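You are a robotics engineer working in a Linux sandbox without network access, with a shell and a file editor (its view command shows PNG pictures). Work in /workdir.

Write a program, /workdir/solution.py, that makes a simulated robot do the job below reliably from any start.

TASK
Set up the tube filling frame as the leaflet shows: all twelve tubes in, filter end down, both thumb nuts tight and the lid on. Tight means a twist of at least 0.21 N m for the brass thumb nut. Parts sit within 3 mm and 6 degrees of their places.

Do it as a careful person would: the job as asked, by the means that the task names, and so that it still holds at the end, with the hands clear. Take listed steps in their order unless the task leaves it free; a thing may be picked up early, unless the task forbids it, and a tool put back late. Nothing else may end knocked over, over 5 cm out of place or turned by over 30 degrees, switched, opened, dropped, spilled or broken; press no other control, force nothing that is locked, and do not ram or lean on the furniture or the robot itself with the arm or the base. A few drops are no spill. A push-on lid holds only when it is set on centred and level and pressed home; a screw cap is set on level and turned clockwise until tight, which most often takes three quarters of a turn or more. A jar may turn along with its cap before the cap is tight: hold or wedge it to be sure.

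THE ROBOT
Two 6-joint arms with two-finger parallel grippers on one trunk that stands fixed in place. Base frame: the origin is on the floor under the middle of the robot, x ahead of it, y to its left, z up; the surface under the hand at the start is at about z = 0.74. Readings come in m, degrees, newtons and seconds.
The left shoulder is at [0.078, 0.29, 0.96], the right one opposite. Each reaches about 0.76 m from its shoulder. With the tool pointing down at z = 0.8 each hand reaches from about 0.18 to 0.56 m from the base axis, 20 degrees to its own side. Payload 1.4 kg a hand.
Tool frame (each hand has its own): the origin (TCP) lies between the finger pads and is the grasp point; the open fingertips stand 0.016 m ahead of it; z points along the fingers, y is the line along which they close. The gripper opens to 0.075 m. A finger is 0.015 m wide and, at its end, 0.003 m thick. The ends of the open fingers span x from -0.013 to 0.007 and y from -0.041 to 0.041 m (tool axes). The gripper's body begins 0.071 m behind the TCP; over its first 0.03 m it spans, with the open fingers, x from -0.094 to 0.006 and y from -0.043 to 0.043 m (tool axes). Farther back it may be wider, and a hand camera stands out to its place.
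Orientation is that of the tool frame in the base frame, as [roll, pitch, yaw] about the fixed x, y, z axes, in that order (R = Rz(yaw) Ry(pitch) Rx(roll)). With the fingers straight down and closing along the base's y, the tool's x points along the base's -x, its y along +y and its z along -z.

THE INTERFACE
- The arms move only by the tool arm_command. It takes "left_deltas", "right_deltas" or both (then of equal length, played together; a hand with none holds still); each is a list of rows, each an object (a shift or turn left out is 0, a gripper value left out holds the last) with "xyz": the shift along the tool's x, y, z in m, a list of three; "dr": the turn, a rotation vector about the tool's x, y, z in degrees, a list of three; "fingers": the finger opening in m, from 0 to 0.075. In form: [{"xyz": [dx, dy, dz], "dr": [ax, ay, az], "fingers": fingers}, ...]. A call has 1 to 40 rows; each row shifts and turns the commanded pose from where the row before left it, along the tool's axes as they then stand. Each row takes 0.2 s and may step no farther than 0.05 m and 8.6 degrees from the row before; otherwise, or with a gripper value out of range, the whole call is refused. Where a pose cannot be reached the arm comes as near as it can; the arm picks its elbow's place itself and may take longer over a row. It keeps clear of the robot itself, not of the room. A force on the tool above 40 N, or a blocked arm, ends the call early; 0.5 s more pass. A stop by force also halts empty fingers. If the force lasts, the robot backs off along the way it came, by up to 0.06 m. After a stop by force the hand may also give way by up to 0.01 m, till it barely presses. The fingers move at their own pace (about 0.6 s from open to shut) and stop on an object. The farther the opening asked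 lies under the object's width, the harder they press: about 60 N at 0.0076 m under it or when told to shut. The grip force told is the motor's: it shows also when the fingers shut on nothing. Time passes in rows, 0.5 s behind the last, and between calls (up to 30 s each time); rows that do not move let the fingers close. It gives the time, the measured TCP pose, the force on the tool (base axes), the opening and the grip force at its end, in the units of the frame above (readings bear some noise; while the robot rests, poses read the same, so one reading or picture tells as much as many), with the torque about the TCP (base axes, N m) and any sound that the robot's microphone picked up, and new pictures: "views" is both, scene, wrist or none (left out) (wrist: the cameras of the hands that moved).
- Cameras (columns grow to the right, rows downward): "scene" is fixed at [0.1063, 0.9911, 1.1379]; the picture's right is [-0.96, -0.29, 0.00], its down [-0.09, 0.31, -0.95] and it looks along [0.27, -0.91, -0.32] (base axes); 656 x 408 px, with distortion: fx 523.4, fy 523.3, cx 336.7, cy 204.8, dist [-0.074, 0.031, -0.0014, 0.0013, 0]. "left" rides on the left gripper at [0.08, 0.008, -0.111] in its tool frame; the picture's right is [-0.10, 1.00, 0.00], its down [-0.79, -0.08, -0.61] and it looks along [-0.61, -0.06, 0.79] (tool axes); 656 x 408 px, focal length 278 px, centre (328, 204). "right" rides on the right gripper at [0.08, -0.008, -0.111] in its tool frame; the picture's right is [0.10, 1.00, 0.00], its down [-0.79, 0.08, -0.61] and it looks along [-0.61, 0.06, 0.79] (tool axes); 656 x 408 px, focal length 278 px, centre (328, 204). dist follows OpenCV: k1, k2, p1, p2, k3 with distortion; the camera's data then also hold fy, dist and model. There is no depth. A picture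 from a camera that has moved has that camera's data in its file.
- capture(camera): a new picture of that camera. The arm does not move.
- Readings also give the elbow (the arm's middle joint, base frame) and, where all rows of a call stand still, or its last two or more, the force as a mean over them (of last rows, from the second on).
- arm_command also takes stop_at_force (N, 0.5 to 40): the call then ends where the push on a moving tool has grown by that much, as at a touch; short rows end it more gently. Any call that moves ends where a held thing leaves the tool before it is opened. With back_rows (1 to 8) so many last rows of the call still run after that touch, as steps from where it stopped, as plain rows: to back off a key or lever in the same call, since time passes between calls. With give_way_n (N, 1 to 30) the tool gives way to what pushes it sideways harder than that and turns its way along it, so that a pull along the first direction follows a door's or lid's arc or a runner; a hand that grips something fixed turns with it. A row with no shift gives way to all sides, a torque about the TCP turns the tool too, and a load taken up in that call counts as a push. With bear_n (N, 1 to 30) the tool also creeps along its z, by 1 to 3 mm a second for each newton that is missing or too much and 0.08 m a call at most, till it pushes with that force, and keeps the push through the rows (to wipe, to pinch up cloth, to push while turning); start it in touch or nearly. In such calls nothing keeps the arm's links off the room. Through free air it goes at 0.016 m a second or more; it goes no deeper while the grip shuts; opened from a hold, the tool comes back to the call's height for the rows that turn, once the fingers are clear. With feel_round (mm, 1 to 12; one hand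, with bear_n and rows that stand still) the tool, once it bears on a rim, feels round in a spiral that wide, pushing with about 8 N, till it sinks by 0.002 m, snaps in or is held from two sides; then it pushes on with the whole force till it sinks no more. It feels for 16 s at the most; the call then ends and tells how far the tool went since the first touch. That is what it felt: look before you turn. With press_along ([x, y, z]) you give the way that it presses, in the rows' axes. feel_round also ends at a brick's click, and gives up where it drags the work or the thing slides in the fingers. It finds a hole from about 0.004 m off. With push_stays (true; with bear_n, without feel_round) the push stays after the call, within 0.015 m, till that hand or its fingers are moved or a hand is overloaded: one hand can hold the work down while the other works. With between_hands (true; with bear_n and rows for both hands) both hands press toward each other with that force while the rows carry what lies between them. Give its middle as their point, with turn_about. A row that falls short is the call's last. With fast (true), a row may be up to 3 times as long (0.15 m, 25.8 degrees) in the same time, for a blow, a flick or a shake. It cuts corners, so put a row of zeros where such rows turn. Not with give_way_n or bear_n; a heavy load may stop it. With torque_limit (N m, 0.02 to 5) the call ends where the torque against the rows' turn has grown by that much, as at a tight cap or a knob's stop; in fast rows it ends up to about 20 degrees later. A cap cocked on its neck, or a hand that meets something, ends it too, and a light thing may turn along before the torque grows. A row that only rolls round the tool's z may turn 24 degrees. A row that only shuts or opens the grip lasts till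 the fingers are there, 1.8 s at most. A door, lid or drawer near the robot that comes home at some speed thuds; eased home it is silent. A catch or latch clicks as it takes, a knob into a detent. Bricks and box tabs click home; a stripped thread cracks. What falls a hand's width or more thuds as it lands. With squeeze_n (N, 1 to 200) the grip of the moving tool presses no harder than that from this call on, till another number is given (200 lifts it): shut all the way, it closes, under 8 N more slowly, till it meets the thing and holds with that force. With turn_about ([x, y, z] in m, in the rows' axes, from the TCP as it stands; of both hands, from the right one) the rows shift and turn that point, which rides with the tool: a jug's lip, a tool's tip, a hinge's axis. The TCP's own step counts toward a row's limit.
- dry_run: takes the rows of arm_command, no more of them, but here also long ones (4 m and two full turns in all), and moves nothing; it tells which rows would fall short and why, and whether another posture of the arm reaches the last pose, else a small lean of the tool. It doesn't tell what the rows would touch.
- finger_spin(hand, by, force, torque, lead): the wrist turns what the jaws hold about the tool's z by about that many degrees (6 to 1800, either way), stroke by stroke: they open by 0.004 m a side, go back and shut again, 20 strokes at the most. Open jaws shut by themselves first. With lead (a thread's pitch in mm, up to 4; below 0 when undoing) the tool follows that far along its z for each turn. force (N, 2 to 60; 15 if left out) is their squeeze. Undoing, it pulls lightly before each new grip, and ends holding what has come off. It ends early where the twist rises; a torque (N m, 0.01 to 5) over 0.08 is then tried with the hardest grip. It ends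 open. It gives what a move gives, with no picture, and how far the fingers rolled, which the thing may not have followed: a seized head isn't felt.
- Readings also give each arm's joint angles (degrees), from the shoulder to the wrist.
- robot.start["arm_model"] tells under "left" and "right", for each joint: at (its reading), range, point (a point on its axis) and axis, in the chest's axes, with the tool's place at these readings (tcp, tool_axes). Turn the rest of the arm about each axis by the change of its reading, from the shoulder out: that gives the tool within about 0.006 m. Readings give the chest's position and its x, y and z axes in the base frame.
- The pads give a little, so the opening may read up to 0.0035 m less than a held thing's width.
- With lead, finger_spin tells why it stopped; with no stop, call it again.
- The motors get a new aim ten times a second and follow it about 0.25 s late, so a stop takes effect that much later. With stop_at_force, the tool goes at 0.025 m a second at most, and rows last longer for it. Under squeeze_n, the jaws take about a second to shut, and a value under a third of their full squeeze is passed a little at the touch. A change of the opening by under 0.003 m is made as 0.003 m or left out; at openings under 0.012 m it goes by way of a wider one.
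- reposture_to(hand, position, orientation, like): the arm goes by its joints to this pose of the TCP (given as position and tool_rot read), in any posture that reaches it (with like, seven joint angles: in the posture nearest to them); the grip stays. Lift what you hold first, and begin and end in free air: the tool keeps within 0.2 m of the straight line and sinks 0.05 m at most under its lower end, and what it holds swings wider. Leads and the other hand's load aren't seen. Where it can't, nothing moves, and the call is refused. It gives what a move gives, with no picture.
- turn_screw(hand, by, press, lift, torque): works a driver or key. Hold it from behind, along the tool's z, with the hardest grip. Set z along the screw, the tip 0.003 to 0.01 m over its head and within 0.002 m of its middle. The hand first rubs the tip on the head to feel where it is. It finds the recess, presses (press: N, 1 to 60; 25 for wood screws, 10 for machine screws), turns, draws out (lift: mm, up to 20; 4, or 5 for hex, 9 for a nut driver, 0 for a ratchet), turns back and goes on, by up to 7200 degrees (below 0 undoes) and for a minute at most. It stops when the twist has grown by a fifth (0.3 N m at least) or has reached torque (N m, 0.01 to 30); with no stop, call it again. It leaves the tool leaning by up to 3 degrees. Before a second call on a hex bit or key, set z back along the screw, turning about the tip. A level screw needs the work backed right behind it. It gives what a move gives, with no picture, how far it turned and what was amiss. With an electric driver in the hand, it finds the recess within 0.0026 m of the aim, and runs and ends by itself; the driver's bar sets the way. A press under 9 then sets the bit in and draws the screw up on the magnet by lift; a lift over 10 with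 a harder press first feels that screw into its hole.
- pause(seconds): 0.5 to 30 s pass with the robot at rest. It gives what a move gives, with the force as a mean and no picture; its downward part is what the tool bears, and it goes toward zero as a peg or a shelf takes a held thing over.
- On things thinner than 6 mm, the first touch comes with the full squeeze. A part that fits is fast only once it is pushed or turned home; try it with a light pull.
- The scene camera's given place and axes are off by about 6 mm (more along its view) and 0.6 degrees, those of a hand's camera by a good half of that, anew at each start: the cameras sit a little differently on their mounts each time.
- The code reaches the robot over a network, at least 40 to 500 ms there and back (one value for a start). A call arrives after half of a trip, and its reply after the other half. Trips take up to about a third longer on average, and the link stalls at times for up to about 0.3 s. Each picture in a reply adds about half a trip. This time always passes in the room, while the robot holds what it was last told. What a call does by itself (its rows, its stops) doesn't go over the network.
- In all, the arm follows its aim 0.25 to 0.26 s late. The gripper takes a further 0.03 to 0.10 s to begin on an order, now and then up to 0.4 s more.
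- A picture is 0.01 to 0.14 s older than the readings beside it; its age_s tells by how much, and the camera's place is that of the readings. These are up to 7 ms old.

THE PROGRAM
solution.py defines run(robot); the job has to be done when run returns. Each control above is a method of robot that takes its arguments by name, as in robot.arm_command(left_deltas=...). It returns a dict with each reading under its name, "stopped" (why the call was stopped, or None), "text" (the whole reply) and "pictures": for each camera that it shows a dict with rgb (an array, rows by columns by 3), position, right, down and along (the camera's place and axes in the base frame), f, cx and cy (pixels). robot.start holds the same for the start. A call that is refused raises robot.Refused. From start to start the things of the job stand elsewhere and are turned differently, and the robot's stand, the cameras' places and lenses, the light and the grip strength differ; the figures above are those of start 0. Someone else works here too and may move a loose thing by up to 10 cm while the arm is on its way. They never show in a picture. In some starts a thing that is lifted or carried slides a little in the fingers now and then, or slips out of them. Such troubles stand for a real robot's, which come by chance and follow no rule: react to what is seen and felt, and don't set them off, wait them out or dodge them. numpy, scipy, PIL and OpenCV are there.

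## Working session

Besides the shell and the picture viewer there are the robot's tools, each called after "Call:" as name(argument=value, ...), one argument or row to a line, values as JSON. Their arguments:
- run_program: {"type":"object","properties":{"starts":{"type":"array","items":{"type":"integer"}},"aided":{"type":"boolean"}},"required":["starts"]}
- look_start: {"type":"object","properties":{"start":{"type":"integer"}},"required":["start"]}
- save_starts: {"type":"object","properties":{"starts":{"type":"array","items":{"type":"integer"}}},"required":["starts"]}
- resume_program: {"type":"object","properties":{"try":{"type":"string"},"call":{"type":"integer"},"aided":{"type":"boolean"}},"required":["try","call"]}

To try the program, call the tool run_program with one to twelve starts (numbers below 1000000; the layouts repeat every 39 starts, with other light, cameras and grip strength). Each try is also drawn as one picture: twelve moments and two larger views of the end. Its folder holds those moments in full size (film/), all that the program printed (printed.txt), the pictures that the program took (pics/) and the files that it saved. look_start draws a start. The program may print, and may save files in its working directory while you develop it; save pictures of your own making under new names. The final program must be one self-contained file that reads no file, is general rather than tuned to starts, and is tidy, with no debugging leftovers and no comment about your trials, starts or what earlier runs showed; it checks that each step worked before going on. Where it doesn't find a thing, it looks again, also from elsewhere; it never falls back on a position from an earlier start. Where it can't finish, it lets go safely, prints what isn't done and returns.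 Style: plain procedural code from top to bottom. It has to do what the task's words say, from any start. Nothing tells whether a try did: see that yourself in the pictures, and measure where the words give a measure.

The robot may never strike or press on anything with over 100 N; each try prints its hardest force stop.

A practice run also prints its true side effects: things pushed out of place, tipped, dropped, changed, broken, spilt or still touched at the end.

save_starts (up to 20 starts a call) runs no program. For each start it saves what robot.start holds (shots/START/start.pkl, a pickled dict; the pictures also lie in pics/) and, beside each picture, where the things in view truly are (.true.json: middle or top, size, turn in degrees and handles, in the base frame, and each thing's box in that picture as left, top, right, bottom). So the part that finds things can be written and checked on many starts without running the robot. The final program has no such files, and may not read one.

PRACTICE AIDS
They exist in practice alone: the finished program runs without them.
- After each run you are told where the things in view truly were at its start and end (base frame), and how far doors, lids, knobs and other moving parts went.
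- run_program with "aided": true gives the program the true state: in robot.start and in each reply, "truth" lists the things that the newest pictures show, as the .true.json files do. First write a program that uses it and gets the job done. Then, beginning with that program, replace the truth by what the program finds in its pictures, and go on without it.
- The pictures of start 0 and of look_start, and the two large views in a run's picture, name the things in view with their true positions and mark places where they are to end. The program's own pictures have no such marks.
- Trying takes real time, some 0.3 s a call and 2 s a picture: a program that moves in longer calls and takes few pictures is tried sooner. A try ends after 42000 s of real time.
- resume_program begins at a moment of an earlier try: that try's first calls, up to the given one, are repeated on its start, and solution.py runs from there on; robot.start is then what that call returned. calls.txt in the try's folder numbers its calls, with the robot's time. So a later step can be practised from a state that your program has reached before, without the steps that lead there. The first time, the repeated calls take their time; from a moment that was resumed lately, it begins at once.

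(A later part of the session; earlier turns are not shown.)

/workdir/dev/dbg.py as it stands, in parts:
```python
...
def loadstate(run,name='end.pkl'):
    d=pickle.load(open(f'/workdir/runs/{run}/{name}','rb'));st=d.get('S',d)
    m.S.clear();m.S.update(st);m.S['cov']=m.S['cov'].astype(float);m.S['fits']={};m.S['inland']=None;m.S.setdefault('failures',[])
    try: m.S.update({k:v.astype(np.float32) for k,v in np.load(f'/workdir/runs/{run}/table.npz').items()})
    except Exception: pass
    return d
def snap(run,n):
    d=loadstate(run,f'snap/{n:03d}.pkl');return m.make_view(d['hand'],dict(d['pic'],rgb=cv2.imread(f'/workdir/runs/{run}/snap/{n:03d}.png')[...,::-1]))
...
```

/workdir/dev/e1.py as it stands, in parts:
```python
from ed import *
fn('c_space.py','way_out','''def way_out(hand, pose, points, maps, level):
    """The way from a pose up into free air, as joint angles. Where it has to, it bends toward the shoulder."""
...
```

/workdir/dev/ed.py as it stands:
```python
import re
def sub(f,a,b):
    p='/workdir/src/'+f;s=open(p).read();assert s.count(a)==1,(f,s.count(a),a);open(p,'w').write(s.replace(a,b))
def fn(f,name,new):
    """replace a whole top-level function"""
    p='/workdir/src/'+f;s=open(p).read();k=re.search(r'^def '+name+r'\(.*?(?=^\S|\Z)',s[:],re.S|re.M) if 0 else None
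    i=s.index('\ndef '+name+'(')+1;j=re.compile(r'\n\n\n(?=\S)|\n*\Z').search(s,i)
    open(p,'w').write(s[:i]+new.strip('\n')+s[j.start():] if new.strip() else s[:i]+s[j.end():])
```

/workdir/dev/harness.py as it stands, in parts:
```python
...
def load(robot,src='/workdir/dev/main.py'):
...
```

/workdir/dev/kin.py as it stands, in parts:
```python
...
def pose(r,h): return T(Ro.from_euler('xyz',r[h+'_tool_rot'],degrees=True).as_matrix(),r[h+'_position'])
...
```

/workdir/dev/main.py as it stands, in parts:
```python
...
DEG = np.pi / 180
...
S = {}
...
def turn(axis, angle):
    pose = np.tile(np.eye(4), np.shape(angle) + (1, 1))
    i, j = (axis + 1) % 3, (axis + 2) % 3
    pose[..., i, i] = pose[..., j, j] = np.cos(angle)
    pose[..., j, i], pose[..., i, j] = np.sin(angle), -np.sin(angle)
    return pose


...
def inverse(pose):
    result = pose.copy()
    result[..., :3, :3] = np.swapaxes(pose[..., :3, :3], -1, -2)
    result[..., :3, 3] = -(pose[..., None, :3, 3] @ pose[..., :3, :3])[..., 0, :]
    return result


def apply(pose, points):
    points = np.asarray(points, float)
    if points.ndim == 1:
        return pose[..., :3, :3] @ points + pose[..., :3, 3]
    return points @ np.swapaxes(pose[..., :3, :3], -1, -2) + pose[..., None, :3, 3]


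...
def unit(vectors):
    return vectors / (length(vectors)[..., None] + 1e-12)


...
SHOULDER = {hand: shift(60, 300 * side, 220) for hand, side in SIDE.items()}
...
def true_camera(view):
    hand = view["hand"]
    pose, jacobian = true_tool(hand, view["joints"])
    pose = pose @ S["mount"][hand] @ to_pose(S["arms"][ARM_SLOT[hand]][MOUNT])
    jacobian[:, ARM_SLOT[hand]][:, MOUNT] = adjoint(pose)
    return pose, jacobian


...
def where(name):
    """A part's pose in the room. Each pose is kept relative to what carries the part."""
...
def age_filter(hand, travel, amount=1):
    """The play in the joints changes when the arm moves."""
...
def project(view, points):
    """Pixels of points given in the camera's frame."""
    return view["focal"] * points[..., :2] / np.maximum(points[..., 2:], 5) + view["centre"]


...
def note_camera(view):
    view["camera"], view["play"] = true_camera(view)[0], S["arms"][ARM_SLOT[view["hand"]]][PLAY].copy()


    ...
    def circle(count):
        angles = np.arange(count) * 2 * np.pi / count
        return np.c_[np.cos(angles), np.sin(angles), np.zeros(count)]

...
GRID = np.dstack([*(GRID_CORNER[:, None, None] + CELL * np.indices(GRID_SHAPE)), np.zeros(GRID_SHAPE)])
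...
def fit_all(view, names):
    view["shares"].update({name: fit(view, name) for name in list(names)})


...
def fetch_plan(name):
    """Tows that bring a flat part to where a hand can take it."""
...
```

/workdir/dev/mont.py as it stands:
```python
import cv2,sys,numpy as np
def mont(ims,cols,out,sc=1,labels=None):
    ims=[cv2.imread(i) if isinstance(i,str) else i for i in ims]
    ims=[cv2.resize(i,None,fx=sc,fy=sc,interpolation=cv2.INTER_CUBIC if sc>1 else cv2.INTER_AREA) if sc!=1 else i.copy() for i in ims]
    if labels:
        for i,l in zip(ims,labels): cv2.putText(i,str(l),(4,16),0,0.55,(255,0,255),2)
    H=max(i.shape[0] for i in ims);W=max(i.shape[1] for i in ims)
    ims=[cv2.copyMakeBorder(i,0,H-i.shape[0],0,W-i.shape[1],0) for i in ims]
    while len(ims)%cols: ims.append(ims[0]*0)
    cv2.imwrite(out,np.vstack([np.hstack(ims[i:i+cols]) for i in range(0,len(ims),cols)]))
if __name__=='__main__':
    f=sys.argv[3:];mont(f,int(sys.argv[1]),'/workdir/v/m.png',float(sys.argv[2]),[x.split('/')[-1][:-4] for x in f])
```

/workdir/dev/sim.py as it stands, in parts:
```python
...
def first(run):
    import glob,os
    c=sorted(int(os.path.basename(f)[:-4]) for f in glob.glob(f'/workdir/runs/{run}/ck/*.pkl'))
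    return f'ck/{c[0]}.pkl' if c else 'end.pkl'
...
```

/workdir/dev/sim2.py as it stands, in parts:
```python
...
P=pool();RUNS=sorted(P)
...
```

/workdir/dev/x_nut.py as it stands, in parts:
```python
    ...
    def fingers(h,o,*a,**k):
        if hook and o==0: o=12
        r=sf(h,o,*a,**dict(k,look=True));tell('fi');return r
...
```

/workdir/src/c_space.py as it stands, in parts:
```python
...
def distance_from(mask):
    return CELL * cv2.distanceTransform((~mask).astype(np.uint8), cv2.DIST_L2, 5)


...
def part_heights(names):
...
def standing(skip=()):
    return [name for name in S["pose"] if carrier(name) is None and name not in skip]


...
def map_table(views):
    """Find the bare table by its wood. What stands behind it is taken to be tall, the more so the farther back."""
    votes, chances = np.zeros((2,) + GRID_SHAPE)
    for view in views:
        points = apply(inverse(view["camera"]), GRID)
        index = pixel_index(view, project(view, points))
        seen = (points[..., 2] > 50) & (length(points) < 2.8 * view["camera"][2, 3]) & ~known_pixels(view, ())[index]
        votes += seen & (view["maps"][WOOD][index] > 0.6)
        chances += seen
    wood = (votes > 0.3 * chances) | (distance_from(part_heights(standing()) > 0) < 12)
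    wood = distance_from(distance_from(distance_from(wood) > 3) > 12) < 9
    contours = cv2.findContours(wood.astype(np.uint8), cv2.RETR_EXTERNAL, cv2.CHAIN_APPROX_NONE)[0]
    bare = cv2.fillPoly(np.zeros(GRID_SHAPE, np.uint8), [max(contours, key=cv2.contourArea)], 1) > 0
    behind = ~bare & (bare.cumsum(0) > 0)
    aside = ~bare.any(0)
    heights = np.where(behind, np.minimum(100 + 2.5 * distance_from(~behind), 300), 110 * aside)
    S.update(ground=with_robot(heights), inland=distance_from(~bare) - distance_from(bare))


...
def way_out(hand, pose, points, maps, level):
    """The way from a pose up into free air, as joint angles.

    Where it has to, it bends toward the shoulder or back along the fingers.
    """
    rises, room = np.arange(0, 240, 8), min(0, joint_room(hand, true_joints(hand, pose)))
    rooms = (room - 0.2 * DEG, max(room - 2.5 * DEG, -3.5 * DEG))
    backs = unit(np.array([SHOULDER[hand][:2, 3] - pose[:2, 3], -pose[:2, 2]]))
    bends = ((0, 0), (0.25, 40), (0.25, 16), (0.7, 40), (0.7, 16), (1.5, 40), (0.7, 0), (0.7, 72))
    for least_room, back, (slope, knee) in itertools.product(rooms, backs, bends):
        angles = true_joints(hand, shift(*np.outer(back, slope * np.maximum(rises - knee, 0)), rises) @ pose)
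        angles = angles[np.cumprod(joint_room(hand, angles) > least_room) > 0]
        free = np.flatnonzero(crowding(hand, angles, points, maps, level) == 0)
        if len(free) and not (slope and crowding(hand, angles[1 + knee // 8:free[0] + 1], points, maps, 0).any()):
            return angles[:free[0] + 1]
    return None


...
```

View /workdir/v/m.png

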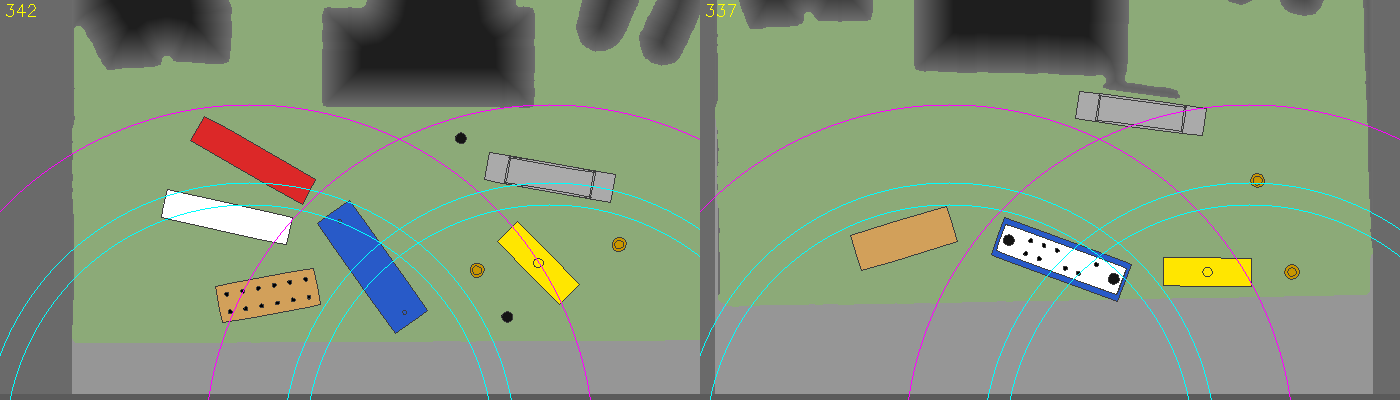

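```bash
cd /workdir/dev; export PYTHONPATH=.:$PYTHONPATH; cat > /tmp/t.py <<'EOF'
from dbg import *
import time
run='049_start337';loadstate(run);S=m.S
print('as is',m.fetch_plan('tray'))
g=S['ground'].copy();x,y=m.GRID[...,0],m.GRID[...,1]
S['ground'][(x>700)&(x<812)&(y<0)&(y>-250)]=0
mv,bl=m.fetch_plan('tray');print('without strip',[(p,w,len(s)) for p,w,s in mv],bl)
ims=[]
for n in range(5,17):
    v=snap(run,n);st=pickle.load(open(f'/workdir/runs/{run}/ck/17.pkl','rb'))['S'];S.update(arms=st['arms'],pose=st['pose'],parent=st['parent'])
    C=m.true_camera(v)[0];P=m.apply(m.inverse(C),np.array([[785,-90,0.]]));u=m.project(v,P)[0]
    if P[0,2]>50 and 0<u[0]<656 and 0<u[1]<408:
        im=v['rgb'].astype(np.uint8)[...,::-1].copy()
        for yy in range(-160,0,20): cv2.circle(im,tuple(m.project(v,m.apply(m.inverse(C),np.array([[782+yy*0.12+10,yy,0.]])))[0].astype(int).tolist()),1,(255,0,255),-1)
        im=cv2.resize(cv2.getRectSubPix(im,(160,120),tuple(map(float,u))),None,fx=2.5,fy=2.5);cv2.putText(im,str(n),(4,14),0,.5,(0,255,255),1);ims.append(im)
mont(ims,3,'/workdir/v/m.png')
EOF
python3 /tmp/t.py; cat sim2.py; cat mock.py
```

```text
as is ([], [])
without strip [(np.int64(112), array([-0.87, -0.5 ]), 9), (np.int64(112), array([-1.,  0.]), 11)] []
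"""kinematic dry runs on mixed layouts: sim2.py SEED.. or sim2.py A-B"""
import sys,glob,os,sim
from dbg import *
def pool():
    if os.path.exists('/workdir/dev/pool.pkl'): return pickle.load(open('/workdir/dev/pool.pkl','rb'))
    P={}
    for r in sorted(glob.glob('/workdir/runs/040*')+glob.glob('/workdir/runs/037*')):
        r=os.path.basename(r);loadstate(r,sim.first(r));near=m.GRID[:,425,0][m.S['inland'][:,425]>0].min()
        P[r]=(near,{n:planar(n)[[0,1,3]]-(near,0,0) for n in m.PARTS[:10]})
    pickle.dump(P,open('/workdir/dev/pool.pkl','wb'));return P
P=pool();RUNS=sorted(P)
def mutate(seed):
    rng=np.random.default_rng(seed);host=RUNS[seed%len(RUNS)];near,own=P[host]
    while 1:
        placed=[]
        for n in ['rack','block','pad','base','tray','lid']+m.NUTS+m.SLEEVES:
            d=m.distance_from(m.part_heights(placed)>0) if placed else np.full(m.GRID_SHAPE,99.)
            for k in range(300):
                x,y,a=(own if n in('rack','block','pad') else P[RUNS[rng.integers(len(RUNS))]][1])[n]+(near,0,0)+rng.normal(size=3)*(20,25,10)
                m.S['pose'][n]=m.flat(x,y,a*m.DEG);c=m.cells(m.apply(m.where(n),m.PART_POINTS[m.kind(n)][0]))
                r=min(m.length((m.where(n)-m.SHOULDER[h])[:2,3]) for h in m.SIDE)
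                if d[c].min()>21 and m.S['inland'][c].min()>12 and r<dict(rack=470,base=610,block=600,pad=730,tray=750,lid=620).get(n,725): break
            else: break
            placed.append(n)
        else: return f'{seed}:{host[-3:]}'
if __name__=='__main__':
    a=sys.argv[1:];seeds=range(*map(int,a[0].split('-'))) if '-' in a[0] else list(map(int,a));ims=[]
    for s in seeds:
        im=sim.dry(RUNS[s%len(RUNS)],len(seeds)==1,lambda:mutate(s))
        if len(seeds)<7: ims.append(im)
    if ims: mont(ims,2,'/workdir/v/m.png')
import pickle,numpy as np
from scipy.spatial.transform import Rotation as Ro
class Mock:
    Refused=ValueError
    def __init__(s,m,n=0):
        s.m=m;s.start=pickle.load(open(f'/workdir/shots/{n}/start.pkl','rb'));s.r=dict(s.start);s.calls=0;s.t=0;s.hook=None
    def reply(s,hands=()):
        return dict(s.r,stopped=None,text='',time_s=s.t,pictures={h:s.start['pictures'][h] for h in hands})
    def capture(s,camera): return s.reply([camera])
    def arm_command(s,views='none',**k):
        s.calls+=1;hands=[]
        for h in('left','right'):
            if h+'_deltas' not in k: continue
            rows=k[h+'_deltas'];assert 1<=len(rows)<=40;hands.append(h)
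            R=Ro.from_euler('xyz',s.r[h+'_tool_rot'],degrees=True);p=np.array(s.r[h+'_position'])
            for w in rows:
                d,a=np.array(w.get('xyz',[0,0,0])),np.array(w.get('dr',[0,0,0]))
                assert np.linalg.norm(d)<=.05 and np.linalg.norm(a)<=8.6,(d,a)
                p=p+R.apply(d);R=R*Ro.from_rotvec(a,degrees=True)
                if 'fingers' in w: assert 0<=w['fingers']<=.075;s.r[h+'_opening']=w['fingers']
            s.r[h+'_position']=list(p);s.r[h+'_tool_rot']=list(R.as_euler('xyz',degrees=True));s.t+=.2*len(rows)+.7
        if s.hook: s.hook(k)
        return s.reply(hands if views=='wrist' else ())
```

View /workdir/v/m.png

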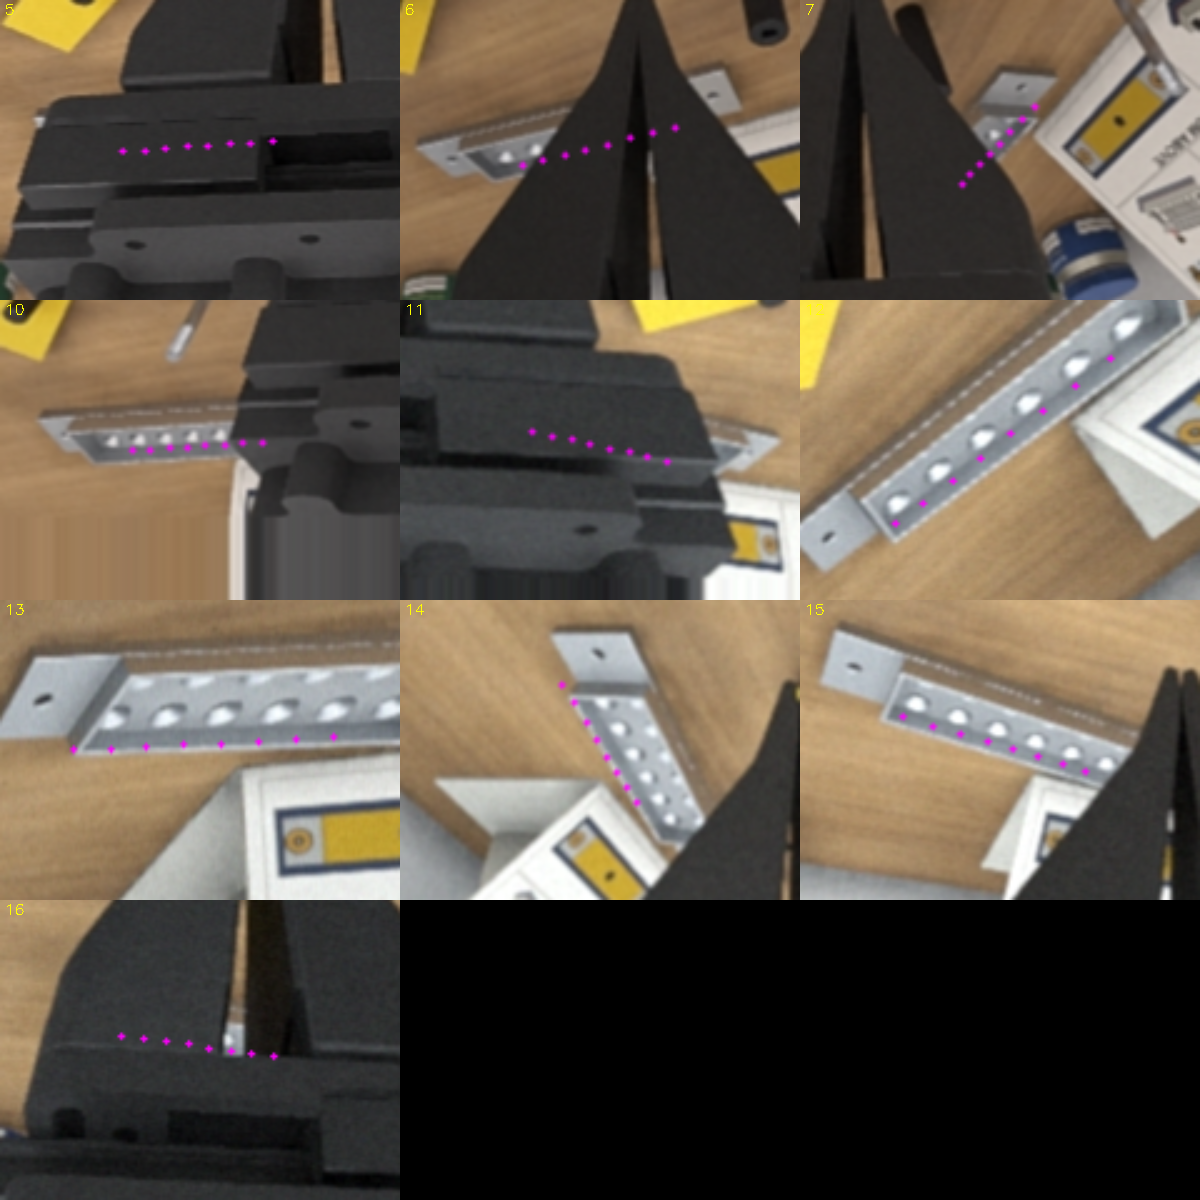

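```bash
cd /workdir/dev; export PYTHONPATH=.:$PYTHONPATH; cat > /tmp/e3.py <<'EOF'
from ed import *
sub('c_space.py','''    """Find the bare table by its wood. What stands behind it is taken to be tall, the more so the farther back."""''',
'''    """Find the bare table by its wood. What stands behind it is taken to be tall, the more so the farther back.

    The strips that the parts themselves hide count as bare.
    """''')
sub('c_space.py','(distance_from(part_heights(standing()) > 0) < 12)','(distance_from(part_heights(standing()) > 0) < np.where(chances, 12, 40))')
sub('c_space.py','''    Where it has to, it bends toward the shoulder or back along the fingers.
''','''    Where it has to, it bends toward the shoulder or back along the fingers; a narrow way may also bend aside.
''')
sub('c_space.py','''    backs = unit(np.array([SHOULDER[hand][:2, 3] - pose[:2, 3], -pose[:2, 2]]))
''','''    inward, slants = (SHOULDER[hand] - pose)[:3, 3], np.array((45, -45, 90, -90) if level == 1 else ())
    backs = unit(np.vstack([inward, -pose[:3, 2], apply(turn(2, slants * DEG), inward)])[:, :2])
''')
EOF
python3 /tmp/e3.py; python3 -c "import build"; cat > remap.py <<'EOF'
"""recompute the table maps of logged surveys with the present code -> pool/RUN.pkl"""
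import sys,glob,os,sim
from dbg import *
os.makedirs('pool',exist_ok=True)
for d in sorted(sum([glob.glob(f'/workdir/runs/{p}*') for p in sys.argv[1:]],[])):
    run=os.path.basename(d)
    if not os.path.exists(d+'/ck') or not os.listdir(d+'/ck') or not os.path.exists(d+'/snap/016.pkl'): continue
    ck=sim.first(run);st=pickle.load(open(f'{d}/{ck}','rb'))['S']
    if len(st['pose'])<22 or st['parent']['pad'] is not None: print('skip',run);continue
    views=[snap(run,n) for n in range(5,17)];loadstate(run,ck);old=m.S['ground']
    for v in views:
        m.age_filter(v['hand'],np.inf);m.fit_all(v,m.S['pose']);m.note_camera(v)
    loadstate(run,ck);m.map_table(views)
    pickle.dump((ck,m.S['ground'].astype(np.float16),m.S['inland'].astype(np.float16)),open(f'pool/{run}.pkl','wb'))
    print(run,'cells freed',int(((old>0)&(m.S['ground']==0)).sum()),'added',int(((old==0)&(m.S['ground']>0)).sum()),flush=True)
EOF
(python3 remap.py 047 048 > /tmp/a.txt 2>&1 &); python3 remap.py 049 045 040 > /tmp/b.txt 2>&1; sleep 3; cat /tmp/a.txt /tmp/b.txt | awk '{printf "%s %s/%s; ",substr($1,5),$4,$6}'; echo; ls pool | wc -l
```

```text
start313 80/85; start314 357/573; start315 645/420; start317 3533/8197; start318 792/1388; start320 1429/1854; start321 467/600; start322 388/1241; start323 1008/1461; start325 1473/423; start326 499/260; start345 686/568; start327 519/125; start328 492/966; start329 889/1715; start330 1180/1608; start331 1527/1466; start333 1941/1815; start334 1387/1570; start335 993/1180; start336 1061/731; start339 1748/1849; start340 913/1621; start353 561/380; start195 683/1063; start196 325/116; start197 699/422; start200 3175/7798; start201 484/753; start203 4160/4596; start204 2045/2717; start206 3705/3731; start208 319/252; start210 275/84; start212 228/1267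; start213 3566/3955; start237 251/526; start241 2446/1686; start244 577/981; start248 3558/3508; start250 2190/2760; start256 857/786; start268 1854/2468; start270 90/1158; start274 219/76;  /; start761 450/722; start800 3035/3026; start337 2401/1845; start338 1208/1195; start342 831/541; start343 506/504; start344 374/132; start346 234/201; start348 94/360; start349 996/1066; start350 1184/1636; start355 2476/2926; start357 3127/3075; start365 633/449; 
59
```

```bash
cd /workdir; ls; cat solution.py; wc -l src/*.py; ls dev | head -150
```

```text
chk.py
dev
pics
runs
shots
solution.py
src
start0
tab.py
truth.py
v
import sys;sys.path.insert(0,'/workdir/dev')
import harness
def run(robot): harness.job(robot)
   335 src/a_core.py
   512 src/b_see.py
   234 src/c_space.py
   233 src/d_move.py
   417 src/e_plan.py
   171 src/f_watch.py
   375 src/g_job.py
   138 src/h_end.py
  2415 total
__pycache__
ba.py
ba0.pkl
ba1.pkl
ba2.pkl
build.py
cal0.pkl
cal0.py
calls.py
dbg.py
e1.py
e2.py
e3.py
e4.py
ed.py
ends.py
exp0.py
final_046.py
fing.pkl
harness.py
kin.py
layouts.pkl
main.py
mock.py
mont.py
msgs.py
pool
pool.pkl
remap.py
rob.py
rp.py
sheet.py
sim.py
sim2.py
sim2_a.txt
sm.py
sv.py
t1.py
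t10.py
t11.py
t12.py
t13.py
t14.py
t15.py
t16.py
t17.py
t18.py
t19.py
t2.py
t20.py
t21.py
t22.py
t23.py
t24.py
t25.py
t26.py
t27.py
t28.py
t29.py
t3.py
t30.py
t31.py
t32.py
t33.py
t34.py
t35.py
t36.py
t37.py
t38.py
t39.py
t4.py
t40.py
t41.py
t42.py
t43.py
t44.py
t45.py
t46.py
t47.py
t48.py
t49.py
t5.py
t50.py
t51.py
t52.py
t53.py
t54.py
t55.py
t56.py
t6.py
t60.py
t61.py
t62.py
t63.py
t64.py
t65.py
t66.py
t67.py
t68.py
t69.py
t7.py
t70.py
t71.py
t72.py
t73.py
t74.py
t75.py
t76.py
t77.py
t78.py
t79.py
t8.py
t80.py
t81.py
t82.py
t83.py
t84.py
t85.py
t86.py
t87.py
t9.py
wrapper.py
x_nut.py
x_pinch.py
```

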